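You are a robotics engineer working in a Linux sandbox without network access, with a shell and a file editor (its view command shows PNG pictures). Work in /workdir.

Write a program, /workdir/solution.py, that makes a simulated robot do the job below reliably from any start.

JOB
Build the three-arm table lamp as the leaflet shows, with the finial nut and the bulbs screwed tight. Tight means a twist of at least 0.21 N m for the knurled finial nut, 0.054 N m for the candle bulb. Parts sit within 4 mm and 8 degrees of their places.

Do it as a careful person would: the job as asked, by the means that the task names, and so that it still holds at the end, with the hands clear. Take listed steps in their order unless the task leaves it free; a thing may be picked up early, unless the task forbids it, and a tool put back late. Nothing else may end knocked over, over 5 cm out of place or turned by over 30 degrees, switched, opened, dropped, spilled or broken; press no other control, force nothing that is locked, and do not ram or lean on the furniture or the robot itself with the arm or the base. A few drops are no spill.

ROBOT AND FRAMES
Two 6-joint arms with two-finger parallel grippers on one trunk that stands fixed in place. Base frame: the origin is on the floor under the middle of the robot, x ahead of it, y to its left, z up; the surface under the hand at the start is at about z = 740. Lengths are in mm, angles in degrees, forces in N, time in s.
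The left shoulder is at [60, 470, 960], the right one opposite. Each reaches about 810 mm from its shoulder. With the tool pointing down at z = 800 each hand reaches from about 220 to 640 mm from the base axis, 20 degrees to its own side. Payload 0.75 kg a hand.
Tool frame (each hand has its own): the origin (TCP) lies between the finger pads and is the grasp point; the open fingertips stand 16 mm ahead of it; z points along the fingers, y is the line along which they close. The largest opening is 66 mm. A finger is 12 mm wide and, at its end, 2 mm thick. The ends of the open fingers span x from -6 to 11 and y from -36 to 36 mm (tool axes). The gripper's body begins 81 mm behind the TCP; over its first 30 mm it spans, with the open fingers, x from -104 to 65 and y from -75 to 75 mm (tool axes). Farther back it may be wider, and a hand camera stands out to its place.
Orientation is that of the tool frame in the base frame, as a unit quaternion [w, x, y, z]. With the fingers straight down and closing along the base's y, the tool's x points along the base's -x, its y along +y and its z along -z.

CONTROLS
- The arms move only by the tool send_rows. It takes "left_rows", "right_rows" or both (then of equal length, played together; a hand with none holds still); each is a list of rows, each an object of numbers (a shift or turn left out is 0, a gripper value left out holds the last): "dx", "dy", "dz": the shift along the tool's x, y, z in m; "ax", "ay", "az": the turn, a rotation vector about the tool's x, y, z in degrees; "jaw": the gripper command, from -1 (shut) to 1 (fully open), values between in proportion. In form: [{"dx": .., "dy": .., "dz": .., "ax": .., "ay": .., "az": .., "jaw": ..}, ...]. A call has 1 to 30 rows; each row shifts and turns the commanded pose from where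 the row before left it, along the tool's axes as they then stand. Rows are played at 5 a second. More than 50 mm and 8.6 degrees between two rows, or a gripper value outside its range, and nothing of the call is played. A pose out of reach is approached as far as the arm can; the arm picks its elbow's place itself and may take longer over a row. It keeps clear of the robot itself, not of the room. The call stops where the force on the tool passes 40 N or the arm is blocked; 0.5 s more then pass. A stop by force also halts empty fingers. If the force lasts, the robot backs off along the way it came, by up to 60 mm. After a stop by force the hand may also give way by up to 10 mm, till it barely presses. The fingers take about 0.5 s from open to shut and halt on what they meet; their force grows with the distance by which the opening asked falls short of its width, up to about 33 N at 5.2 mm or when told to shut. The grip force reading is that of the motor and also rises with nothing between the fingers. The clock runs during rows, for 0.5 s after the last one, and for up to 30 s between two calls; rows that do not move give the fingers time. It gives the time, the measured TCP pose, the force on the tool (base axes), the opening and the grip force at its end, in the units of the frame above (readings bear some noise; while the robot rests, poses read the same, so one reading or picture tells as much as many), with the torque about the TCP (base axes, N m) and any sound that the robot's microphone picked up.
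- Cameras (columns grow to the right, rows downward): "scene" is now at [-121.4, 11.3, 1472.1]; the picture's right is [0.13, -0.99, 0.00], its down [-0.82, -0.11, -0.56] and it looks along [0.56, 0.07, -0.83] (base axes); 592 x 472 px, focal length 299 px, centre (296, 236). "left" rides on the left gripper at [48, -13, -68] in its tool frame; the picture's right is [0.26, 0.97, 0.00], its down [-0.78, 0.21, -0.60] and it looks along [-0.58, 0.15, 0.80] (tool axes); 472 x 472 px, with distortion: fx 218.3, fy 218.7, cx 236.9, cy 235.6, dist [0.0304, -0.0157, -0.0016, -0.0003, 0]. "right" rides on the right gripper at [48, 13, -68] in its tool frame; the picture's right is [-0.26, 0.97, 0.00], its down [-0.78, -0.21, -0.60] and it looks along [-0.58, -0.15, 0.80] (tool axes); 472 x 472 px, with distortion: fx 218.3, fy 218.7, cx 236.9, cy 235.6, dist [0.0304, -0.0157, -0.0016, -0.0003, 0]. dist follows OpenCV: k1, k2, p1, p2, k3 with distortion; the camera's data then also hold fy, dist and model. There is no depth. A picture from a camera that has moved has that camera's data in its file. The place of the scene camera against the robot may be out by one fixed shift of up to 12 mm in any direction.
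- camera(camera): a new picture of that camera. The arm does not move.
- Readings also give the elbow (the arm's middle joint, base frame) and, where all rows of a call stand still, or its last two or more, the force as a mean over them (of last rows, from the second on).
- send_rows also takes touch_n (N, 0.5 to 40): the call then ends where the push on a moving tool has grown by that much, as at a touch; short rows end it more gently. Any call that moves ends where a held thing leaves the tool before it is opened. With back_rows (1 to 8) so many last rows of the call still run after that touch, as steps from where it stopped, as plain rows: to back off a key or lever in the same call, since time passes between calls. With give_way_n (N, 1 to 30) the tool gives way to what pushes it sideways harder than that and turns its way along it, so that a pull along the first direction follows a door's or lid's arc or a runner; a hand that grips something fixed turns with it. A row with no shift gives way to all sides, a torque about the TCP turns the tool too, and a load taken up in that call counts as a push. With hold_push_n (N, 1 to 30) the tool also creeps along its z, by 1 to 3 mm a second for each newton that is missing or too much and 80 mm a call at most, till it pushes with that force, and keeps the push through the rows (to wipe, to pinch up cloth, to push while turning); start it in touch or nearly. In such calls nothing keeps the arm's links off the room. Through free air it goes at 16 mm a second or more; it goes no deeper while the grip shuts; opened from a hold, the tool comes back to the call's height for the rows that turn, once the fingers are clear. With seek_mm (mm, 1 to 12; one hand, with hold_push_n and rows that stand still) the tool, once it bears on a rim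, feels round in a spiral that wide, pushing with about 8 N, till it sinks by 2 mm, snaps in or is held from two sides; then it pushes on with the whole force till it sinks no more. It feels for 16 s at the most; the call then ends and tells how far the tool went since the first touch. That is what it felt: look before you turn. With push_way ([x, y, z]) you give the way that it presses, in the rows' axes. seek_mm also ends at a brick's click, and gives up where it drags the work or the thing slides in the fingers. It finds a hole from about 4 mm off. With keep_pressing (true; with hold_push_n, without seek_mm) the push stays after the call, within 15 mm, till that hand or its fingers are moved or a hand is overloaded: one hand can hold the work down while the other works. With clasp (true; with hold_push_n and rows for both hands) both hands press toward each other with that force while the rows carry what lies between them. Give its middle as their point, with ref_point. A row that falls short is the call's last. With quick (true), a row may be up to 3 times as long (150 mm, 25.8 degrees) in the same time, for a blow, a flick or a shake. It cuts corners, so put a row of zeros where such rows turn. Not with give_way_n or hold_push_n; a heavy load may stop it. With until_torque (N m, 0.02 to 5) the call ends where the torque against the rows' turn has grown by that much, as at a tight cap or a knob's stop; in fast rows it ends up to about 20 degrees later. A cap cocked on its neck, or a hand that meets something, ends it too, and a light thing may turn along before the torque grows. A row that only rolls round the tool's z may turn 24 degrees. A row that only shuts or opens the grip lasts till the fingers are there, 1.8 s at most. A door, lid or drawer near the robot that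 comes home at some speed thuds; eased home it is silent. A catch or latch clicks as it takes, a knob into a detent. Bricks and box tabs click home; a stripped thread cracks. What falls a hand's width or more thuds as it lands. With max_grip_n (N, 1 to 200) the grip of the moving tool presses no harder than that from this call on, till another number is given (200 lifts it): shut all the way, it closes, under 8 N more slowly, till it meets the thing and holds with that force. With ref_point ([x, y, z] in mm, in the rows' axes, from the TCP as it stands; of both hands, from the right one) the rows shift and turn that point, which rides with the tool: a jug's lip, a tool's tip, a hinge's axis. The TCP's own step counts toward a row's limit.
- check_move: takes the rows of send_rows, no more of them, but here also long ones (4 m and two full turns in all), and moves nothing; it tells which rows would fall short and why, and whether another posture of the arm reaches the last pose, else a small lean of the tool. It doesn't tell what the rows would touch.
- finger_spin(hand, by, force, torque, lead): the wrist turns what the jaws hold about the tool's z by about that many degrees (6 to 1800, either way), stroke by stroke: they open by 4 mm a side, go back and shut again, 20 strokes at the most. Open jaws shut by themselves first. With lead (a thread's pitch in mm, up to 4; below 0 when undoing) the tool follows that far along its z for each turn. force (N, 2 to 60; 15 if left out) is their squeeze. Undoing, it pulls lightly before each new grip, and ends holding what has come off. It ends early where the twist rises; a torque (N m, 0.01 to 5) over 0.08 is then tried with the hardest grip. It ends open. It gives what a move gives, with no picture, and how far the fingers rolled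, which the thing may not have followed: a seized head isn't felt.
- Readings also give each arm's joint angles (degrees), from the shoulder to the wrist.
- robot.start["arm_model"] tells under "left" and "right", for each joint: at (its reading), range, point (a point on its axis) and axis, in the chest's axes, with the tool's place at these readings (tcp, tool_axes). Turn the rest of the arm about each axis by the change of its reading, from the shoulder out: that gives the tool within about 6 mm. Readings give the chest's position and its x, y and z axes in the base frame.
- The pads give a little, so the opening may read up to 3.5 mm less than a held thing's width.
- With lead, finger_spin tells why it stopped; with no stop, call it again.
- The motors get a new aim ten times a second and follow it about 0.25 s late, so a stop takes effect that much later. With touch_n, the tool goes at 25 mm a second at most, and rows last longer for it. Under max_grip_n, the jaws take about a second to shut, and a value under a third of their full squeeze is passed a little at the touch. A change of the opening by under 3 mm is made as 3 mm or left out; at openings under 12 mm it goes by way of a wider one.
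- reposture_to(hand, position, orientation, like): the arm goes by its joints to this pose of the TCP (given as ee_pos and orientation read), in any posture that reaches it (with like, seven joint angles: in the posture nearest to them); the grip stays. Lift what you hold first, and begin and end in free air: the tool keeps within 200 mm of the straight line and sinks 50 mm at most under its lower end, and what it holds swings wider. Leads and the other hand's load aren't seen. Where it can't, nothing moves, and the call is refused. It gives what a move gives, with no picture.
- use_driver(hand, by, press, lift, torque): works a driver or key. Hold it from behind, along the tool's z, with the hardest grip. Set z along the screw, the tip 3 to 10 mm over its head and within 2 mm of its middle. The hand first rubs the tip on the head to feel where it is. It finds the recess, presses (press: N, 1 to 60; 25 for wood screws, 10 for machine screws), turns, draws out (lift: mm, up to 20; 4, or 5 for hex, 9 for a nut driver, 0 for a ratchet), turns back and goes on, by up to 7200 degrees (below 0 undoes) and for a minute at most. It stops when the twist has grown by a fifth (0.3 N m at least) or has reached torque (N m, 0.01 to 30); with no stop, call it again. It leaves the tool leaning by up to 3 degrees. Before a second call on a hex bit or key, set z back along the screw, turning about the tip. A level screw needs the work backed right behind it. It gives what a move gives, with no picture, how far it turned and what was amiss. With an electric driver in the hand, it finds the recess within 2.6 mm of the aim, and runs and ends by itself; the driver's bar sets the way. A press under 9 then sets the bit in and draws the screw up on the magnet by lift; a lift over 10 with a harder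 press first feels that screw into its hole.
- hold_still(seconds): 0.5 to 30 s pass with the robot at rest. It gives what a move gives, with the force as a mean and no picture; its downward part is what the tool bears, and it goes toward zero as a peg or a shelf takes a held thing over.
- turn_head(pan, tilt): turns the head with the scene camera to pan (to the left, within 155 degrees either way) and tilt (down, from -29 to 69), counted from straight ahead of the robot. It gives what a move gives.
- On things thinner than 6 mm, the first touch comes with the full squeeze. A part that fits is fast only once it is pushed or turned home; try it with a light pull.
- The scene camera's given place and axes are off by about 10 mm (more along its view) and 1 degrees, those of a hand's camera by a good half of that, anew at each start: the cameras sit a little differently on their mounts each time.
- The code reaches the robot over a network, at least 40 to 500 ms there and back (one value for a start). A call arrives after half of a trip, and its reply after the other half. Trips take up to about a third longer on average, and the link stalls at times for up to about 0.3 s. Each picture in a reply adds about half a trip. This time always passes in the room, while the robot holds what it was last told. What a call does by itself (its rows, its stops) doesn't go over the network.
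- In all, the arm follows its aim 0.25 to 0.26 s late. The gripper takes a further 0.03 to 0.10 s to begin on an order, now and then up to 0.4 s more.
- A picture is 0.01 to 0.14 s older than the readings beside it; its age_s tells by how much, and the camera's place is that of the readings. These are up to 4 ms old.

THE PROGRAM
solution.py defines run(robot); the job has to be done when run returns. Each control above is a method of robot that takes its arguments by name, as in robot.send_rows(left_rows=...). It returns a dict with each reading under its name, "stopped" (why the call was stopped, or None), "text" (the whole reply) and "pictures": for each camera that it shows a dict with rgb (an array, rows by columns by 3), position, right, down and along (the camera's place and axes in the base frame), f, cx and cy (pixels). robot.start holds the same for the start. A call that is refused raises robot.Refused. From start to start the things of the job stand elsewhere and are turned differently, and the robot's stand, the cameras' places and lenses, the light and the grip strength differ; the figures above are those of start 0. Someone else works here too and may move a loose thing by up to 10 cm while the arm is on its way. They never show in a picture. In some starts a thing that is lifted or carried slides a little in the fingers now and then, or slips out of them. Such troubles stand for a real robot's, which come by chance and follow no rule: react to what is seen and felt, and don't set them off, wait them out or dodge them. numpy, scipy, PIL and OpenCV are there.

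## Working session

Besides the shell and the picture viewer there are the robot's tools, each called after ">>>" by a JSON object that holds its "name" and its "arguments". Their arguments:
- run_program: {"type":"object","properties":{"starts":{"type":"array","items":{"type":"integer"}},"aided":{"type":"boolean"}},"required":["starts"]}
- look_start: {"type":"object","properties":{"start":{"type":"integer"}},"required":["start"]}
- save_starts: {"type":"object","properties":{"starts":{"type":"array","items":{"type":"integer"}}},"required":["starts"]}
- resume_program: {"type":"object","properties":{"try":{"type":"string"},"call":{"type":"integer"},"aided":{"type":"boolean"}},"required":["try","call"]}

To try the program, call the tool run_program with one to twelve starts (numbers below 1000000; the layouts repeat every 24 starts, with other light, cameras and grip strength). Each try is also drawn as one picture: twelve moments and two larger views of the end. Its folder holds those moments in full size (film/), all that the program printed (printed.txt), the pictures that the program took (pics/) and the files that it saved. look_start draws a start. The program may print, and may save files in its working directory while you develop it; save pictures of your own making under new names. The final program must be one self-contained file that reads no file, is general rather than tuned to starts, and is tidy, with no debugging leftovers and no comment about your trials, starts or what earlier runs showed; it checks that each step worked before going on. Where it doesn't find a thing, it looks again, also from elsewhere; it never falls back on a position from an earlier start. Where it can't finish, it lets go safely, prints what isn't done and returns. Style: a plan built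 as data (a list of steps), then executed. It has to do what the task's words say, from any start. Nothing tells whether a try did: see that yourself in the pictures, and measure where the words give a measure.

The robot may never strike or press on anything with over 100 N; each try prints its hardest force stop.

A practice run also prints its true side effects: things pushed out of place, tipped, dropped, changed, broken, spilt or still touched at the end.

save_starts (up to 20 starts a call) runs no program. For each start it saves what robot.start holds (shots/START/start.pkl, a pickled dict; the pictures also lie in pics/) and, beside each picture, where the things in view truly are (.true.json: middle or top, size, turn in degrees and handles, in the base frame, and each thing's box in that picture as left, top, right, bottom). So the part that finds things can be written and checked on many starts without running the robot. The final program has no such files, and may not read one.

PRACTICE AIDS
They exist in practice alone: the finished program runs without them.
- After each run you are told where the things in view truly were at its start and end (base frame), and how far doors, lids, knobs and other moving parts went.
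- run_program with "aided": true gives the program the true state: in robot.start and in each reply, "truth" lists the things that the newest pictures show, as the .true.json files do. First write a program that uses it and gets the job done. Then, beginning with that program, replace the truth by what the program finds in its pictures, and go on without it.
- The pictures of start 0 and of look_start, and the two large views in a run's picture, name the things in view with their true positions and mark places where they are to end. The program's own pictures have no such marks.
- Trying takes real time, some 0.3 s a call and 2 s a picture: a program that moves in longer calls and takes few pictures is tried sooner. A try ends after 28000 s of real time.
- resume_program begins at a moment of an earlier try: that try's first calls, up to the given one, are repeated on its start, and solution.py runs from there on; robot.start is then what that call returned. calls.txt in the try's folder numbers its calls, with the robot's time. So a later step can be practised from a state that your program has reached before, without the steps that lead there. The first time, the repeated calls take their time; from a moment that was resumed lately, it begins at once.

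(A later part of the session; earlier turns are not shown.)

```bash
cd /workdir/dev; cat src/42_find* src/45_room* src/50_hand*
```

```text
# ------------------------------------------------------------------ finding things

def looks(views, points):
    """How much each place of a table of points looks like each stuff, over the pictures that show it."""
    total, weights = np.zeros((STUFFS,) + points.shape[:-1], np.float32), np.full(points.shape[:-1], 0.05, np.float32)
    for view in views:
        pixels = view.pixels(points)
        weight = view.shows(pixels) * np.minimum(300 / length(points - view.eye), 2).astype(np.float32) ** 3
        rows = np.flatnonzero(weight.any(1))
        if len(rows):
            total[:, rows] += weight[rows] * stuff_map(view.colours(pixels[rows]))
            weights += weight
    return total / weights


def grid_over(low, high, step, height=0.0):
    x, y = np.meshgrid(*[np.arange(low[k], high[k], step) for k in (X, Y)], indexing="ij")
    return np.stack([x, y, np.full(x.shape, height)], -1)


class Mat:
    """The felt board that lies on the table."""

    BORDER = 8.0

    def __init__(self, views):
        grid = grid_over(*WORK_SPACE, 4, MAT_TOP)
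        patches, _ = ndimage.label(ndimage.binary_opening(looks(views, grid)[FELT] > 0.45))
        felt = grid[patches == np.bincount(patches[patches > 0]).argmax()]
        middle, size, turn = cv2.minAreaRect(felt[:, :2].astype(np.float32))
        self.frame, self.half = inverse(shift(*middle, 0) @ spin(Z, turn)), np.array(size) / 2 + 2 + self.BORDER

    def depth(self, points):
        """How far inside its edge the points lie."""
        return (self.half - np.abs(points @ self.frame[:2, :3].T + self.frame[:2, 3])).min(-1)

    def floor(self, points):
        return np.where(self.depth(points) > 0, MAT_TOP, TABLE_TOP)

    def afloat(self, part):
        """How far a loose part is above what it should rest on."""
        return part.pose[Z, 3] - RACK_TOP if part.kind == "arm" else (part.skin[:, Z] - self.floor(part.skin)).min()


class Volume:
    """The colours of the space over a patch of the table."""

    STEP, LAYERS = 5.0, 20

    def __init__(self, views, mat, low, high):
        self.views, self.mat, self.ground = views, mat, grid_over(low, high, self.STEP)
        self.ground[..., Z] = ndimage.uniform_filter(mat.floor(self.ground), 7)
        self.heights = (np.arange(self.LAYERS) + 0.5) * self.STEP
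        self.looks = np.stack([looks(views, self.ground + UP * height) for height in self.heights], 1)

    def likeness(self, shape, pose):
        """How well the shape, at this pose over each place of the ground, agrees with the colours."""
        size = int(shape.reach / self.STEP) + 4
        kernels = np.zeros((STUFFS, self.LAYERS, 2 * size + 1, 2 * size + 1), np.float32)
        for body in shape.bodies:
            cells = np.round(carried(pose, body.skin(2.5)) / self.STEP + [size, size, -0.5]).astype(int)
            cells = cells[(cells[:, Z] >= 0) & (cells[:, Z] < self.LAYERS)]
            np.add.at(kernels[body.stuff], (cells[:, Z], cells[:, X], cells[:, Y]), float(body.stuff != NOTHING))
        kernels /= kernels.sum()
        shadow = ndimage.binary_dilation(ndimage.binary_fill_holes(kernels.any((0, 1))))
        round_it = kernels.any((0, 2, 3))[:, None, None] & ndimage.binary_dilation(shadow, iterations=2) & ~shadow
        kernels[shape.stuff] -= 0.9 * round_it / round_it.sum()
        return sum(cv2.filter2D(self.looks[stuff, layer], -1, kernels[stuff, layer])
                   for stuff, layer in np.argwhere(kernels.any((2, 3))))

    def guesses(self, kind, tilt, free):
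        """For each likely place of a part that rests at this tilt, the poses worth trying."""
        shape = SHAPES[kind]
        poses = spin(Z, np.arange(0, 360, 15)) @ spin(Y, tilt) @ shift(-shape.middle)
        poses[:, Z, 3] -= carried(poses[0], shape.skin)[:, Z].min()
        if kind == "arm":
            poses[:, Z, 3] = RACK_TOP - MAT_TOP
        upright = tilt % 180 == 0 and kind != "arm"
        likeness = np.array([self.likeness(shape, pose) for pose in (poses[:1] if upright else poses)])
        best = likeness.max(0)
        peaks = np.argwhere((best == ndimage.maximum_filter(best, 7)) & (best > 0.1) & free)
        others = [0, 2, 4, 6] if kind == "hub" else [0] if upright or kind == "arm" else range(0, 24, 3)
        for i, j in sorted(peaks, key=lambda peak: -best[tuple(peak)])[:12 if upright else COUNTS[kind] + 3]:
            yield [Part(kind, shift(self.ground[i, j]) @ poses[(likeness[:, i, j].argmax() + k) % 24]) for k in others]

    def find(self, kinds, known, taken, rounds):
        """Looks for parts of the listed kinds, away from the known parts and from points that are taken."""
        found = []
        for round_ in rounds:
            missing = Counter(kinds) - Counter(part.kind for part in found)
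            there, tried = known + found, []
            solid = cKDTree(np.vstack([taken] + [part.skin[::3] for part in there]))
            free = np.isinf(solid.query(self.ground + 12 * UP, distance_upper_bound=5)[0])
            for kind, tilt in [(kind, tilt) for kind in missing for tilt in round_.get(kind, ())]:
                for poses in self.guesses(kind, tilt, free):
                    poses = [guess for guess in poses if not any(guess.overlaps(other) for other in there)]
                    if poses:
                        part = max(poses, key=lambda guess: self.settle(guess, there, 4, (9, 5, 2.5)))
                        tried.append((self.settle(part, there, 7, (4, 2, 1.2)) - 0.02 * (tilt > 0), part))
            for support, part in sorted(tried, key=lambda pair: -pair[0]):
                part.support = support
                if support > 0.3 and missing[part.kind] and not any(part.overlaps(other) for other in found):
                    missing[part.kind] -= 1
                    found.append(part)
        return found

    def cloths(self, parts):
        """Points on the low heaps of cloth beside the mat."""
        heaps = ndimage.binary_opening((self.looks[CLOTH, 2] > 0.7) & (self.mat.depth(self.ground) < 0), iterations=2)
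        points = (self.ground + UP * np.minimum(ndimage.distance_transform_edt(heaps) * 4, 45)[..., None])[heaps]
        return points[cKDTree(np.vstack([part.skin for part in parts])).query(points)[0] > 15]

    def settle(self, part, others, count, reaches):
        """Fits a part whose place is roughly known; returns how well the pictures bear it out."""
        found = fit([part], nearest_views(self.views, part.middle, count), shift(part.middle), loose_spread(part), others, reaches)
        part.move(found.motion)
        return found.support * ramp(abs(self.mat.afloat(part)), 14, 4)


FINDING = [dict(foot=[0], arm=[0], bead=[0]),
           dict(stem=[0], hub=[0], cover=[0], nut=[0], pan=[0], sleeve=[0], bulb=[72, 100], shade=[0, 88]), RESTS]


def leaflet_points(views, spots):
    """The upright leaflet as a sheet of points, from the spots printed on it."""
    spots = spots[(spots[:, Z] > MAT_TOP + 15) & (spots[:, X] > 400) & (spots[:, X] < 1000) & (np.abs(spots[:, Y]) < 450)]
    trios = spots[np.random.default_rng(0).integers(len(spots), size=(300, 3))]
    normals = unit(np.cross(trios[:, 1] - trios[:, 0], trios[:, 2] - trios[:, 0]) + 1e-6)
    agree = np.abs(np.einsum("nkd,nd->nk", spots - trios[:, :1], normals)) < 3
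    printed = spots[agree[(agree.sum(1) * (np.abs(normals[:, Z]) < 0.6)).argmax()]]
    middle = printed.mean(0)
    normal = np.linalg.svd(printed - middle, full_matrices=False)[2][2]
    across = unit(np.cross(UP, normal))
    axes = np.array([across, np.cross(normal, across)])
    sheet = grid_over([-450, -400], [450, ((printed - middle) @ axes[1]).max() + 45], 5)[..., :2] @ axes + middle
    sheet = sheet[:, sheet[:, :, Z].mean(0) > MAT_TOP]
    strips, _ = ndimage.label(np.median(looks(views, sheet[:, 2:12])[WHITE], 1) > 0.8)
    paper = np.flatnonzero(np.isin(strips, np.flatnonzero(np.bincount(strips)[1:] > 8) + 1))
    return sheet[paper.min():paper.max() + 1].reshape(-1, 3)


def nearest_views(views, point, count):
    shown = [view for view in views if view.shows(view.pixels(point), length(point - view.eye))]
    return sorted(shown, key=lambda view: length(view.eye - point))[:count]


def loose_spread(part):
    """How far a loose part may be from a rough guess."""
    standing = abs(part.pose[Z, Z]) > 0.9
    tilt = 1 if part.kind == "arm" else 0 if standing and part.kind != "shade" else 7
    return np.array([5, 5, 2.5, tilt, tilt, 12])


# ------------------------------------------------------------------ keeping clear of things

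def corners_of(low, high):
    return np.array(list(itertools.product(*zip(low, high))), float)


# The hand behind its fingers, as boxes in the tool frame: rail, body, camera and the housing opposite it.
HAND_BOXES = np.array([[(-30, -75, -112), (30, 75, -80)], [(-36, -33, -200), (36, 33, -80)],
                       [(30, -28, -92), (65, 28, -63)], [(-115, -26, -150), (-36, 26, -80)]], float)
HAND_CORNERS = np.vstack([corners_of(*box) for box in HAND_BOXES])
FINGER_CORNERS = np.vstack([corners_of((x0, y0, z), (x1, y1, z)) for z, x0, x1, y0, y1 in FINGER])
FINGER_PLANES = np.unique(ConvexHull(FINGER_CORNERS).equations.round(4), axis=0).astype(np.float32)
BODY_ALLOWANCE, LINK_RADIUS = 2.0, 45.0


def hand_gap(local, opening):
    """How far points of the tool frame are from the hand, at least."""
    local = local.astype(np.float32)
    mirrored = np.stack([local[..., X], np.abs(local[..., Y]) - opening / 2, local[..., Z]])
    gap = (np.tensordot(FINGER_PLANES[:, :3], mirrored, 1).T + FINGER_PLANES[:, 3]).T.max(0)
    for low, high in HAND_BOXES.astype(np.float32):
        beyond = [np.maximum(low[k] - local[..., k], local[..., k] - high[k]) for k in range(3)]
        gap = np.minimum(gap, np.maximum.reduce(beyond) - BODY_ALLOWANCE)
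    return gap


def hand_corners(opening):
    finger = FINGER_CORNERS + [0, opening / 2, 0]
    return np.vstack([finger, finger * [1, -1, 1], HAND_CORNERS + [0, 0, BODY_ALLOWANCE]])


class Obstacles:
    """Points that a hand has to keep away from, sorted into cells."""

    CELL, FAR = 14.0, 30.0

    def __init__(self, points, headroom):
        self.headroom, self.tree = headroom, cKDTree(points)
        cells = np.floor(points / self.CELL).astype(int)
        keys = (cells - cells.min(0)) @ [1, 1000, 1000000]
        order = np.argsort(keys, kind="stable")
        _, first, counts = np.unique(keys[order], return_index=True, return_counts=True)
        self.centres = (cells[order[first]] + 0.5) * self.CELL
        self.members = points[order[first[:, None] + (np.arange(28) / 28 * counts[:, None]).astype(int)]]

    def gap(self, arm, joints, opening, load=None, enough=FAR):
        """The smallest gap at each of these postures, up to what is enough.  The load is points in the tool frame."""
        _, elbow, wrist, tool = (arm.stand(arm.errors) @ link for link in arm.links(joints + arm.errors[:6]))
        corners = carried(tool, hand_corners(opening))
        gaps = np.minimum(self.headroom(corners).min(1), enough)
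        reach = enough + self.CELL * 0.87
        near = np.flatnonzero(((self.centres > corners.min((0, 1)) - reach) & (self.centres < corners.max((0, 1)) + reach)).all(1))
        back = inverse(tool)
        posture, cell = np.nonzero(hand_gap(carried(back, self.centres[near]), opening) < reach)
        if len(cell):
            np.minimum.at(gaps, posture, hand_gap(carried(back[posture], self.members[near[cell]]), opening).min(1))
        forearm = np.linspace(elbow[:, :3, 3], wrist[:, :3, 3], 8, axis=1)
        gaps = np.minimum(gaps, self.tree.query(forearm, distance_upper_bound=enough + LINK_RADIUS)[0].min(1) - LINK_RADIUS)
        if load is not None:
            points = carried(tool, load)
            gaps = np.minimum(gaps, self.headroom(points).min(1))
            gaps = np.minimum(gaps, self.tree.query(points, distance_upper_bound=enough)[0].min(1) - 2)
        return gaps


def effort(joints, others):
    """About how far, in mm, the hand sweeps between two postures."""
    return length((joints - others) * [8, 8, 6, 2.5, 3.5, 1.5])


def stops_between(arm, ends):
    """Postures that a way between two others might go through: above each end, nearer the shoulder, and high up."""
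    poses = arm.tool(ends)
    inward = unit((arm.shoulder - poses[:, :3, 3]) * [1, 1, 0])
    stops = [arm.joints_for(shift(inward * back + UP * lift) @ poses)
             for lift, back in itertools.product((0, 35, 80, 140, 200), (0, 50, 120, 200)) if lift or back]
    for step in np.random.default_rng(0).normal([0, 0, 90, 0, 0, 0], [45, 45, 35, 15, 15, 10], (25, 6)):
        stops.append(arm.joints_for(shift(poses[:, :3, 3]) @ from_step(step) @ shift(-poses[:, :3, 3]) @ poses))
    for turn, stretch in itertools.product(np.linspace(*np.sort(ends[:, 0]) + [-12, 12], 5), (-25, -5, 15)):
        stops.append([[turn, stretch, 85 - stretch, *ends[:, 3:].mean(0)], [turn, stretch, 85 - stretch, 0, 80, 0]])
    stops = np.vstack(stops)
    return stops[~np.isnan(stops).any(1)]


def plan_route(arm, start, goal, gap_at, margin=16.0):
    """The corners of a way between two postures on which `gap_at` stays above the margin, or else a smaller one."""
    nodes, known = np.array([start, goal]), {}
    at_ends = np.maximum(gap_at(nodes), -3)

    def free(i, j):
        if (i, j) not in known:
            span = effort(nodes[i], nodes[j])
            along = np.linspace(0, span, int(span / 18) + 3)[1:-1]
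            needed = np.full(len(along), margin)
            for end, index, distance in ((0, i, along), (1, j, span - along)):
                if index == end:
                    needed = np.minimum(needed, at_ends[end] - 1.5 + 0.08 * distance)
            way = nodes[i] + np.outer(along / max(span, 1e-6), nodes[j] - nodes[i])
            known[i, j] = i == j or all((gap_at(way[k::3]) >= needed[k::3]).all() for k in range(min(3, len(way))))
        return known[i, j]

    if free(0, 1):
        return nodes[1:]
    stops = stops_between(arm, nodes)
    nodes = np.vstack([nodes, stops[gap_at(stops) >= margin + 3]])
    costs = effort(nodes[2:, None], nodes[2:]) + effort(start, nodes[2:])[:, None] + effort(goal, nodes[2:])
    for i, j in np.column_stack(np.unravel_index(np.argsort(costs, None), costs.shape)) + 2:
        if len(known) > 300:
            break
        if known.get((j, 1), True) and free(0, i) and free(j, 1) and free(i, j):
            return nodes[[i, j, 1]]
    if margin > 5:
        return plan_route(arm, start, goal, gap_at, margin / 2)
    raise Trouble("there is no free way for the arm")


class Room:
    """What stands on the table."""

    def __init__(self, mat, parts, fixed):
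        self.mat, self.parts, self.fixed = mat, parts, fixed

    def headroom(self, points):
        """How far the points are from the table, the mat, the robot's platform and its mast."""
        x, y, z = np.moveaxis(points, -1, 0)
        return np.minimum.reduce([z - self.mat.floor(points), np.maximum(x - 170, z - 860), np.maximum(x - 80, abs(y) - 260)])

    def family(self, part):
        """A part with all that is mounted on it."""
        return [part] + [kin for other in self.parts if other.host is part for kin in self.family(other)]

    def of_kind(self, kind):
        return [part for part in self.parts if part.kind == kind]

    def besides(self, parts):
        return [part for part in self.parts if part not in parts and not part.lost]

    def points(self, without=()):
        return np.vstack([self.fixed] + [part.skin for part in self.besides(without)])

    def obstacles(self, without=()):
        return Obstacles(self.points(without), self.headroom)


# ------------------------------------------------------------------ moving a hand

FULL_OPENING = 66.0
JITTER = np.diag([0.07, 0.09, 0.08, 0.1, 0.1, 0.15]) ** 2 + np.outer(*[[0, 0, 0.2, 0, -0.2, 0]] * 2)   # of a stop


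class Hand:
    """Drives one arm.  Its joints sag and stick, so each is aimed a little beyond where it should go."""

    def __init__(self, robot, side):
        self.robot, self.side, self.arm = robot, side, Arm(side)
        self.read(robot.start)
        self.aim = self.motors.copy()
        self.trim = np.zeros(6)                      # from the tool's reading to the camera's, which is finer
        self.way = np.zeros(6)                       # the way each joint last went
        self.lag = np.r_[np.zeros(6), np.ones(6)]    # each joint's sag, and its friction over the usual one
        self.doubt = np.diag([0.5] * 6 + [0.25] * 6) ** 2
        self.view = None                             # its camera's newest picture
        self.load = None                             # the part it holds
        self.way_out = None                          # where it can back off to from a tight place

    def read(self, reply):
        w, *vector = reply[self.side + "_orientation"]
        T = shift(reply[self.side + "_ee_pos"])
        T[:3, :3] = Rotation.from_quat([*vector, w]).as_matrix()
        self.motors = self.arm.backward(T)
        self.opening = reply[self.side + "_gripper_width"]
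        self.twist = np.array(reply[self.side + "_torque"]) @ T[:3, Z]

    @property
    def joints(self):
        return self.motors + self.trim

    @property
    def pose(self):
        return self.arm.tool(self.joints)

    @property
    def camera(self):
        return self.arm.camera(self.joints, self.arm.errors)

    def trailing(self, joints):
        """The matrix that turns `lag` into how far the joints trail their aims.  The shoulder's grows with stretch."""
        stretch = length((self.arm.links(joints)[2][:3, 3] - self.arm.shoulder)[:2])
        return np.c_[np.eye(6), np.diag(self.way * [0.08, 0.0017 * stretch, 0.3, 0.1, 0.15, 0.15])]

    def learn(self):
        """Learns from how far the joints trail at a stop in free air."""
        trailing = self.trailing(self.joints)
        gain = self.doubt @ trailing.T @ inverse(trailing @ self.doubt @ trailing.T + JITTER)
        self.lag += gain @ np.clip(self.aim - self.motors - trailing @ self.lag, -1.5, 1.5)
        self.doubt -= gain @ trailing @ self.doubt

    def unsettle(self, degrees):
        self.doubt += np.diag([degrees] * 6 + [degrees / 10] * 6) ** 2

    def look(self):
        picture = self.robot.camera(camera=self.side)["pictures"][self.side]
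        camera = shift(picture["position"])
        camera[:3, :3] = Rotation.from_matrix(np.array([picture[key] for key in ("right", "down", "along")]).T).as_matrix()
        self.trim = self.arm.backward(camera @ inverse(self.arm.given_mount)) - self.motors
        self.view = View(self.arm, picture, self.joints, self.opening)
        return self.view

    def send(self, aims, opening=None, **options):
        """Plays one row for each set of joint aims, and sets the fingers during the last ones."""
        poses = self.arm.forward(np.vstack([self.aim, aims]))
        steps = to_step(inverse(poses[:-1]) @ poses[1:]) * ([0.001] * 3 + [1] * 3)
        rows = [dict(zip(("dx", "dy", "dz", "ax", "ay", "az"), map(float, step))) for step in steps]
        if opening is not None:
            rows[max(len(rows) - 4, 0)]["jaw"] = float(min(opening / FULL_OPENING * 2 - 1, 1))
        for first in range(0, len(rows), 30):
            try:
                reply = self.robot.send_rows(**{self.side + "_rows": rows[first:first + 30]}, **options)
            except self.robot.Refused as refusal:
                raise Trouble(f"a move was refused: {refusal}") from refusal
            self.read(reply)
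            if reply["stopped"]:
                self.aim = self.motors.copy()
                raise Trouble(f"the {self.side} hand was stopped: {reply['stopped']}")
            self.aim = aims[first:first + 30][-1].copy()

    def follow(self, path, speed=1.0, free=True, opening=None):
        """Goes along a list of joint angles, gently at both ends.  What it misses in free air, it learns from."""
        if np.isnan(path).any():
            raise Trouble(f"the {self.side} hand can't reach there")
        path = np.vstack([self.joints, path])
        poses = self.arm.forward(path)
        steps = to_step(inverse(poses[:-1]) @ poses[1:])
        cost = np.maximum(length(steps[:, :3]) / 34, length(steps[:, 3:]) / 7) / speed + 1e-6
        reach = np.r_[0, np.cumsum(cost)]
        count = int(reach[-1]) + 4
        pace = np.minimum(1, np.minimum(np.arange(1, count + 1) / 2, np.arange(count, 0, -1) ** 2 / 12))
        marks = np.cumsum(pace) / pace.sum() * reach[-1]
        rows = np.stack([np.interp(marks, reach, column) for column in path.T], 1)
        here, aims = path[0], []
        for row, ahead in zip([path[0], *rows], [rows[2], *rows[1:], rows[-1]]):
            self.way = np.where(np.abs(ahead - here) > 0.015, np.sign(ahead - here), self.way)
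            here = np.where((row - here) * self.way > 0, row, here)
            aims.append(here - self.trim + self.trailing(here) @ self.lag)
        self.unsettle(min(0.025 + 0.03 * reach[-1] * speed, 0.4))
        self.send(np.array(aims + aims[-1:]), opening)
        if free:
            self.learn()

    def trace(self, poses, speed=0.4, free=True):
        self.follow(self.arm.joints_for(poses), speed, free)

    def glide(self, T, speed=0.4, free=True):
        """Goes straight to a pose."""
        step = to_step(inverse(self.pose) @ T)
        count = int(max(length(step[:3]) / 5, length(step[3:]) / 2)) + 1
        self.trace(self.pose @ from_step(np.outer(np.arange(1, count + 1) / count, step)), speed, free)

    def twirl(self, centre, degrees, rise=0.0, speed=0.8, free=False):
        """Turns about the upright line through a point, rising by so much."""
        shares = np.linspace(0, 1, int(abs(degrees) / 4) + 2)[1:]
        self.trace(shift(0, 0, rise * shares) @ turned_about(centre, degrees * shares) @ self.pose, speed, free)

    def swing(self, corners, opening=None):
        """Goes by the joints through a list of postures."""
        legs = [np.linspace(a, b, 20)[1:] for a, b in zip([self.joints, *corners], corners)]
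        self.follow(np.vstack(legs), opening=opening)

    def open(self, opening):
        self.unsettle(0.08)
        self.send(np.tile(self.aim, (3, 1)), opening)

    def shut(self, force):
        self.unsettle(0.08)
        self.send(np.tile(self.aim, (3, 1)), 0, max_grip_n=force)
```

```bash
cd /workdir/dev; cat src/55_grasp* src/60_planner*
```

```text
# ------------------------------------------------------------------ choosing grasps

@dataclass
class Grip:
    """The fingers take a part at this height on its axis, with their tips so far beyond."""
    height: float
    depth: float
    width: float
    force: float = 200.0
    give: float = 4.0       # how far the arm may press on where the part is held up, without turning it in the fingers


GRIPS = dict(stem=Grip(18, 10, 40, give=3), bead=Grip(15, 9, 39.5, give=2.3), hub=Grip(16, 8, 54.8),
             arm=Grip(0, 0, 11), cover=Grip(5, 3.3, 47), nut=Grip(5.5, 3.3, 28), pan=Grip(7, 3.8, 58.4),
             sleeve=Grip(20, 6, 29, 22), bulb=Grip(35, 5.5, 33.5, 16), shade=Grip(46, 8, 54.6, 22))
FINGERTIP = np.array([3.3, 0, 16.3])
SPINS = np.arange(0, 360, 10)


@functools.cache
def grasps_of(kind):
    """The tool's poses in a part's frame: a row for each lean of the hand, a column for each turn about the part."""
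    grip, leans = GRIPS[kind], np.arange(-135, 136, 7.5)
    if kind == "arm":
        leans, flips = np.repeat(np.arange(-15, 41, 5), 2), np.tile([0, 180], 12)
        grasps = shift(1.5, 0, 0.3 + 0.085 * np.abs(leans)) @ spin(Y, leans) @ spin(Z, flips) @ spin(X, 180) @ shift(-FINGERTIP)
        return grasps[hand_gap(carried(inverse(grasps), SHAPES[kind].skin), FULL_OPENING).min(1) > 3, None]
    lowest = 1.6 + grip.depth * np.cos(np.radians(leans)) + 5 * np.abs(np.sin(np.radians(leans)))
    leans, heights = leans[lowest < grip.height + 3], np.maximum(grip.height, lowest)[lowest < grip.height + 3]
    grasps = shift(0, 0, heights) @ spin(Y, leans) @ spin(X, 180) @ shift(UP * grip.depth - FINGERTIP)
    return spin(Z, SPINS) @ grasps[:, None]


@dataclass
class Goal:
    """Where a part is to go."""
    host: Part
    seat: np.ndarray
    entry: float = 0.0      # how far above its seat it meets the host
    period: float = 10.0    # it may be turned about its axis by any multiple of this
    turn: float = 0.0       # how far it is screwed on before it is let go

    @property
    def pose(self):
        return self.seat if self.host is None else self.host.pose @ self.seat

    def tool(self, part, height, aim=(0, 0, 0)):
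        """The tool's pose at which it holds the part so high above here."""
        return shift(aim) @ raised(self.pose, height) @ inverse(part.seat)

    def offset(self, part):
        """From here to the part."""
        return (part.pose - self.pose)[:3, 3]


def raised(T, height):
    return shift(0, 0, height) @ T


def backed(T, distance):
    return T @ shift(0, 0, -np.asarray(distance, float))


def withdrawn(T, hand):
    """Off an upright part that a hand has gripped from above, leaning toward its shoulder to stay within reach."""
    tips, lean = carried(T, FINGERTIP), 15 * unit(np.cross(UP, hand.arm.shoulder - T[:3, 3]))
    return from_step([*tips, *lean]) @ shift(-tips) @ backed(T, 55)


def taking(T, lift=45):
    """The poses by which a hand takes a part at T, and how much closer than usual it may come to things in each."""
    return [(backed(T, 65), 0), (backed(T, 30), 0), (raised(T, 5), 0), (T, 5), (raised(T, lift / 2), 0), (raised(T, lift), 0)]


def giving(T, goal):
    """The same for putting it down."""
    poses = [(raised(T, height), 0) for height in (goal.entry + 32, goal.entry + 6, goal.entry / 2 + 5, 5)] + [(T, 5)]
    if goal.turn:
        turns = np.linspace(0, goal.turn, int(abs(goal.turn) / 25) + 2)[1:]
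        poses += [(turned_about(goal.pose[:3, 3], turn) @ T, 5) for turn in turns]
    return poses + [(backed(poses[-1][0], distance), 0) for distance in (20, 50)]


def strain(joints):
    """How awkward postures are: a stretched elbow, a straight wrist, a joint near its end."""
    near_end = np.maximum(0, 12 - np.minimum(joints - JOINT_RANGE[0], JOINT_RANGE[1] - joints))
    return np.nan_to_num(near_end @ [0.5, 0.5, 1.2, 0.5, 1.2, 0.4], nan=np.inf)


class Ways:
    """What it costs each hand to go through a row of poses, for a table of grasps."""

    def __init__(self, hands, stops, width, obstacles, lean_cost, shunned):
        poses, self.slack = np.stack([pose for pose, _ in stops], -3), np.array([slack for _, slack in stops])
        dislike = lean_cost * angle_between(poses[..., 0, :3, Z], -UP)
        for T in shunned:
            alike = (length(poses[..., :3, 3] - T[:3, 3]) < 20) & (np.sum(poses[..., :3, :3] * T[:3, :3], (-1, -2)) > 2.8)
            dislike += 12 * alike.any(-1)
        self.width, self.obstacles, self.known = width, obstacles, {}
        self.joints = {hand: hand.arm.joints_for(poses) for hand in hands}
        self.least = {}
        for hand, joints in self.joints.items():
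            jumps = np.abs(np.diff(joints, axis=-2)).max((-1, -2)) > 50
            self.least[hand] = np.where(jumps, np.inf, strain(joints).max(-1) + dislike)

    def costs(self, hand, row):
        """The cost of each grasp in a row of the table, and the opening that suits it."""
        if (hand, row) not in self.known:
            costs, openings = np.full(self.least[hand].shape[1], np.inf), np.zeros(self.least[hand].shape[1])
            worth_trying = np.isfinite(self.least[hand][row])
            for room, extra in ((8, 0), (4, 7)):
                if worth_trying.any():
                    joints, opening = self.joints[hand][row, worth_trying], min(self.width + 2 * room, FULL_OPENING)
                    gaps = self.obstacles.gap(hand.arm, joints.reshape(-1, 6), opening, enough=10)
                    gaps = (gaps.reshape(joints.shape[:2]) + self.slack).min(1)
                    tight = np.where(gaps > -1, 0.6 * np.maximum(0, 9 - gaps) ** 2, np.inf)
                    tried = self.least[hand][row, worth_trying] + tight + extra
                    openings[np.flatnonzero(worth_trying)[tried < costs[worth_trying]]] = opening
                    costs[worth_trying] = np.minimum(costs[worth_trying], tried)
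                    worth_trying[worth_trying] = (tight > 7) & (opening - 8 > self.width)
            self.known[hand, row] = costs, openings
        return self.known[hand, row]


@dataclass
class Transfer:
    """How a hand takes a part and puts it down."""
    cost: float = np.inf
    hand: Hand = None
    grasp: np.ndarray = None
    spin: float = 0.0       # the part's turn about its axis at the goal
    openings: tuple = ()


def best_transfer(grasps, take, give, period, ceiling=np.inf):
    """The cheapest grasp that serves at both ends.  Without a way to take the part, it is in the hand already."""
    spins = SPINS[:grasps.shape[1]]
    mismatch = np.where((spins - spins[:, None]) % period == 0, 0, np.inf)
    rows = [(least.min() + (take.least[hand][row].min() if take else 0), hand, row)
            for hand in give.least for row, least in enumerate(give.least[hand])]
    best = Transfer(ceiling)
    for least, hand, row in sorted(rows, key=lambda entry: entry[0]):
        if least >= best.cost:
            break
        first, first_opening = take.costs(hand, row) if take else (np.where(spins == 0, 0, np.inf), 0 * spins)
        if first.min() < best.cost:
            last, last_opening = give.costs(hand, row)
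            total = first[:, None] + last + mismatch
            a, b = np.unravel_index(total.argmin(), total.shape)
            if total[a, b] < best.cost:
                best = Transfer(total[a, b], hand, grasps[row, a], spins[b] - spins[a], (first_opening[a], last_opening[b]))
    return best if best.hand else Transfer()


# ------------------------------------------------------------------ planning

# For each part: what it is mounted on, where it sits there, and how far above that it meets its host.
HOLE, SOCKET = 18.0, 82.0
MOUNTS = dict(stem=("foot", (0, 0, 36), 124), bead=("foot", (0, 0, 72), 88), hub=("foot", (0, 0, 102), 58),
              arm=("hub", (HOLE, 0, 27), 20.8), cover=("foot", (0, 0, 136), 24), nut=("foot", (0, 0, 158), 2),
              pan=("arm", (SOCKET, 0, 10), 34), sleeve=("arm", (SOCKET, 0, 13.4), 30.6),
              bulb=("arm", (SOCKET, 0, 39.3), 4.7), shade=("arm", (SOCKET, 0, 13.4), 87))
THIRDS, FACINGS = np.array([0, 120, 240]), np.arange(0, 120, 5)
FOOT_RADIUS, LAMP_RADIUS = 66.0, 116.0
EASY_TRANSFER, STOPOVER_COST = 40.0, 25.0


def excess(value, easy, limit):
    """A cost that begins where a value is no longer easy, and is 10 at its limit."""
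    return 10 * np.maximum(0, (value - easy) / (limit - easy)) ** 3


def level_distance(points, others):
    """From each of the points to the nearest of the others, as seen from above."""
    return cKDTree(others[:, :2]).query(points[..., :2])[0]


def girth(part):
    return length((part.skin - part.middle)[:, :2]).max()


class Planner:
    """Chooses hands, grasps and places.  It moves nothing."""

    def __init__(self, room, hands):
        self.room, self.hands = room, hands
        self.foot = room.of_kind("foot")[0]
        self.shunned = []       # tool poses at which something went wrong

    def spans(self, points):
        """How far the points are from each hand's shoulder, as seen from above."""
        return length((points[..., None, :] - [hand.arm.shoulder for hand in self.hands])[..., :2])

    def nearest_hand(self, point):
        return self.hands[self.spans(point).argmin()]

    def loose(self):
        return [part for part in self.room.besides([self.foot]) if part.host is None]

    # Where the lamp is built.

    def facing_costs(self, sites):
        """For each site and each bearing of the lamp's arms, how hard the sockets are to reach."""
        spans = self.spans(sites[..., None, None, :] + (HOLE + SOCKET) * spin(Z, FACINGS[:, None] + THIRDS)[..., :3, X])
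        return (excess(spans.min(-1), 500, 548) + 0.2 * excess(spans.max(-1), 640, 760) + 0.002 * spans.min(-1)).sum(-1)

    def lane(self, sites):
        return np.linspace(self.foot.pose[:3, 3], sites, 12, axis=-2)

    def blocks(self, part, sites, radius):
        """Whether a part is in the foot's lane to each site, or within a radius of the site."""
        gaps = length((self.lane(sites) - part.middle)[..., :2]) - girth(part)
        return (gaps.min(-1) < FOOT_RADIUS + 8) | (gaps[..., -1] < radius)

    def site(self):
        """Where the foot should stand for a hand to reach the nut and each bulb from straight above."""
        sites = grid_over((320, -260), (600, 260), 6, MAT_TOP).reshape(-1, 3)
        sites = sites[self.room.mat.depth(sites) > 35]
        spans, low = self.spans(sites), self.room.fixed[self.room.fixed[:, Z] < MAT_TOP + 60]
        costs = (self.facing_costs(sites).min(-1) + excess(spans.min(-1), 500, 548) + excess(spans[:, 1], 540, 620)
                 + excess(-self.room.mat.depth(sites), -FOOT_RADIUS - 5, -42)
                 + excess(-level_distance(self.lane(sites), low).min(-1), -FOOT_RADIUS - 30, -FOOT_RADIUS - 8)
                 + 0.01 * length(sites - self.foot.pose[:3, 3])
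                 + sum(1.5 * self.blocks(part, sites, LAMP_RADIUS) for part in self.loose() if part.kind != "arm"))
        return sites[costs.argmin()]

    def built_at(self, site):
        """Points on the lamp as it will stand at the site with its arms."""
        poses = dict(foot=shift(site) @ spin(Z, FACINGS[self.facing_costs(site).argmin(), None]))
        for kind in ("hub", "nut", "arm", "pan"):
            host, seat, _ = MOUNTS[kind]
            poses[kind] = poses[host] @ spin(Z, THIRDS if kind == "arm" else 0) @ shift(seat)
        return np.vstack([points for kind in poses for points in carried(poses[kind], SHAPES[kind].skin)])

    def later_points(self, part, site):
        """What will stand round a part once the lamp has its arms."""
        gone = [part, *self.room.family(self.foot), *self.room.of_kind("arm"), *self.room.of_kind("hub")]
        return np.vstack([self.room.points(gone), self.built_at(site)])

    def later_cost(self, part, pose, site):
        """How hard it will be to take the part from this pose then."""
        hands = [self.nearest_hand(site)] if part.kind == "nut" else self.hands
        ways = self.ways_to_take(part, pose, Obstacles(self.later_points(part, site), self.room.headroom), hands, part.kind == "nut")
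        return best_transfer(grasps_of(part.kind), ways, ways, 360, 100).cost / 2

    def in_the_way(self, part, site):
        """Whether a loose part would be hard to take once the lamp has its arms."""
        at_risk = part.kind == "nut" or part.kind not in ("hub", "arm") and self.blocks(part, site, 280)
        return at_risk and self.later_cost(part, part.pose, site) > 15

    def place_aside(self, part, site):
        """A place on the mat where the part is out of the way and easy to take."""
        swept = carried(shift(self.lane(site)), self.foot.shape.skin[::9])
        taken, options = np.vstack([self.room.points([part]), self.built_at(site), *swept]), []
        hands = [self.spans(site).argmin()] if part.kind == "nut" else [0, 1]
        for goal in self.free_places(part, taken, lambda spots: 0.02 * length(spots - site) + 0.01 * length(
                spots - part.middle) + excess(self.spans(spots)[:, hands].min(-1), 510, 610)):
            later = self.later_cost(part, goal.pose, site)
            if later < 14:
                options.append((later + min(self.direct(part, goal).cost, EASY_TRANSFER + STOPOVER_COST), goal))
                if options[-1][0] < 20 or len(options) == 5:
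                    break
        if not options:
            raise Trouble(f"no room to set the {part.kind} aside")
        return min(options, key=lambda option: option[0])[1]

    def free_places(self, part, taken, dislike):
        """Places on the mat that are clear of the taken points, the better ones first."""
        spots = grid_over((215, -450), (660, 450), 10, MAT_TOP).reshape(-1, 3)
        seats = [] if part.kind == "bulb" else [np.eye(4)]
        if part.kind == "bulb" or part.pose[Z, Z] < 0.5 and part.kind != "pan":
            lying = shift(0, 0, part.shape.box[1, X]) @ spin(Z, SPINS[::9]) @ spin(Y, 90) @ shift(-part.shape.middle)
            seats += list(lying)
        radius = length(carried(seats[-1], part.shape.skin)[:, :2]).max()
        room = level_distance(spots, taken[::3]) - radius
        costs = np.where((room > 10) & (self.room.mat.depth(spots) > radius + 6), dislike(spots) + excess(-room, -50, -10), np.inf)
        for _ in range(24):
            if np.isfinite(costs.min()):
                spot = spots[costs.argmin()]
                costs[length(spots - spot) < 35] = np.inf
                yield from (Goal(None, shift(spot) @ seat) for seat in seats)

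    # Where the parts go.

    def mounted(self, kind):
        return [part for part in self.room.family(self.foot) if part.kind == kind]

    def spare(self, kind):
        """The parts of a kind that are still to be mounted, or the one that is in a hand."""
        spare = [part for part in self.room.of_kind(kind) if part not in self.mounted(kind)]
        return [part for part in spare if part.host in self.hands] or spare

    def goals(self, kind):
        """The places on the lamp that may be filled next by a part of this kind."""
        host_kind, seat, entry = MOUNTS[kind]
        hosts, mounted = self.mounted(host_kind), self.mounted(kind)
        if host_kind == "arm":
            supply = self.nearest_hand(np.mean([part.middle for part in self.spare(kind)], 0))
            free = [arm for arm in hosts if not any(part.host is arm for part in mounted)]
            return [Goal(max(free, key=lambda arm: length(carried(arm.pose, seat) - supply.arm.shoulder)), shift(seat), entry)]
        if kind == "arm":
            return [Goal(hosts[0], spin(Z, turn) @ shift(seat), entry, 360) for turn in THIRDS
                    if all(abs(wrapped(turn - bearing(arm.seat[:3, 3]))) > 60 for arm in mounted)]
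        if kind == "hub":
            return [Goal(self.foot, shift(seat) @ spin(Z, self.turn_to_face(self.foot)), entry, 120)]
        return [Goal(self.foot, shift(seat), entry, turn=-220 if kind == "nut" else 0)]

    def turn_to_face(self, part):
        """How far a part on the lamp's rod is from the bearing at which the hands reach all sockets best."""
        costs = self.facing_costs(self.foot.pose[:3, 3])
        return wrapped(FACINGS[costs.argmin()] - bearing(part.pose[:3, X]), 120)

    def choose(self, kind):
        """The easiest of the spare parts of a kind, with its goal and what taking it there costs."""
        return min([(self.direct(part, goal).cost, part, goal) for part in self.spare(kind) for goal in self.goals(kind)],
                   key=lambda option: option[0])

    def turn_for_arm(self):
        """How far to turn the hub so that the next arm goes in easily."""
        hub, costs = self.mounted("hub")[0], {}
        seat = hub.seat
        for turn in (0, -30, 30, -60, 60, -90, 90, -120, 120):
            if min(costs.values(), default=np.inf) > 18 + abs(turn) / 20:
                hub.seat = seat @ spin(Z, turn)
                costs[turn] = self.choose("arm")[0] + (turn != 0) * (12 + abs(turn) / 20)
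        hub.seat = seat
        return min(costs, key=costs.get)

    # How they get there.

    def ways_to_take(self, part, pose, obstacles, hands=None, upright=False):
        return Ways(hands or self.hands, taking(pose @ grasps_of(part.kind)), GRIPS[part.kind].width, obstacles,
                    0.9 if upright else 0.08, self.shunned)

    def ways_to_give(self, part, goal, grasps, hands):
        return Ways(hands, giving(goal.pose @ grasps, goal), GRIPS[part.kind].width, self.room.obstacles([part]),
                    1.5 if goal.turn else 0.04, self.shunned)

    def direct(self, part, goal, ceiling=np.inf):
        """The best transfer of a part, from the hand or from where it lies, straight to a goal."""
        if part.host in self.hands:
            grasps = spin(Z, SPINS)[None] @ inverse(part.seat)
            return best_transfer(grasps, None, self.ways_to_give(part, goal, grasps, [part.host]), goal.period, ceiling)
        grasps, take = grasps_of(part.kind), self.ways_to_take(part, part.pose, self.room.obstacles([part]))
        return best_transfer(grasps, take, self.ways_to_give(part, goal, grasps, self.hands), goal.period, ceiling)

    def next_leg(self, part, goal):
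        """How to move a part toward a goal, and where to: there, or to a place where it can be taken anew."""
        best, leg = self.direct(part, goal), goal
        if best.cost > EASY_TRANSFER and part.kind != "arm":
            grasps, obstacles, total = grasps_of(part.kind), self.room.obstacles([part]), best.cost
            give = self.ways_to_give(part, goal, grasps, self.hands)
            hands = self.spans(part.middle).argmin(), self.spans(goal.pose[:3, 3]).argmin()
            for stop in self.free_places(part, self.room.points([part]), lambda spots: excess(
                    self.spans(spots)[:, hands], 480, 680).sum(1) + 0.01 * length(spots - part.middle)):
                first = self.direct(part, stop, total - STOPOVER_COST)
                if first.hand:
                    take = self.ways_to_take(part, stop.pose, obstacles)
                    second = best_transfer(grasps, take, give, goal.period, total - STOPOVER_COST - first.cost)
                    if second.hand:
                        best, leg, total = first, stop, first.cost + second.cost + STOPOVER_COST
                if total < STOPOVER_COST + EASY_TRANSFER and leg is not goal:
                    break
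        if not best.hand:
            raise Trouble(f"no way to bring the {part.kind} to its place")
        return best, leg

    def handle(self, handles, moved, motions):
        """By which of the handles, and how, a hand can take part of the lamp through a row of motions."""
        obstacles, options = self.room.obstacles(self.room.family(moved)), []
        for part in handles:
            T, width = part.pose @ grasps_of(part.kind), GRIPS[part.kind].width
            take = Ways(self.hands, taking(T)[:4], width, self.room.obstacles([part]), 0.08, self.shunned)
            stops = [*(motion @ T for motion in motions[::4]), backed(motions[-1] @ T, 50)]
            move = Ways(self.hands, [(pose, 0) for pose in stops], width, obstacles, 0, [])
            options.append((part, best_transfer(grasps_of(part.kind), take, move, 360)))
        part, transfer = min(options, key=lambda option: option[1].cost)
        if not transfer.hand:
            raise Trouble(f"no way to move the {moved.kind}")
        return part, transfer

    # Where to look from.

    def viewpoint(self, hand, goal, T):
        """A pose near T from which the camera sees the goal past the held part, and not as it will on the way down."""
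        part, view, entry = hand.load, hand.view, carried(goal.pose, UP * goal.entry)
        marks = goal.host.skin[np.argsort(length(goal.host.skin - entry))[:150:3]]
        offsets = np.array(list(itertools.product(range(-44, 45, 22), range(-44, 45, 22), (0, 25))))
        joints = hand.arm.joints_for(shift(offsets) @ T)
        usable = strain(joints) < max(4, strain(hand.arm.joints_for(T)))
        usable[usable] = self.room.obstacles([part]).gap(hand.arm, joints[usable], hand.opening, part.seat_skin) > 12
        eye = carried(T @ inverse(view.tool), view.eye) - entry
        worth = np.minimum(angle_between(eye + offsets, eye - 25 * UP), 28) / 28 - 0.004 * length(offsets)
        for k in np.flatnonzero(usable):
            points = carried(view.tool @ inverse(T), marks - offsets[k])
            worth[k] += 2 * np.mean(view.shows(view.pixels(points)) & ~hidden(view.eye, points, part.shape, view.tool @ part.seat))
        return shift(offsets[np.where(usable, worth, -1).argmax()]) @ T if usable.any() else T

    def outlooks(self, hand, point, count, distance=150):
        """Postures from which the camera sees a point from different sides."""
        leans = np.arange(-45, 46, 15)[:, None]
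        poses = (shift(point) @ spin(Z, SPINS[::3]) @ spin(Y, leans + 180) @ shift(0.45 * distance, 0, -distance)).reshape(-1, 4, 4)
        joints = hand.arm.joints_for(poses)
        joints = joints[strain(joints) < 4]
        if len(joints):
            joints = joints[self.room.obstacles().gap(hand.arm, joints, FULL_OPENING) > 25]
        eyes, chosen = hand.arm.camera(joints, hand.arm.errors)[:, :3, 3], []
        worth = 150 - angle_between(eyes - point, UP)
        for _ in range(min(count, len(joints))):
            chosen.append(np.argmax(worth - 0.08 * effort(joints, joints[chosen[-1]] if chosen else hand.joints)))
            worth = np.minimum(worth, length(eyes - eyes[chosen[-1]]))
        return joints[chosen]
```

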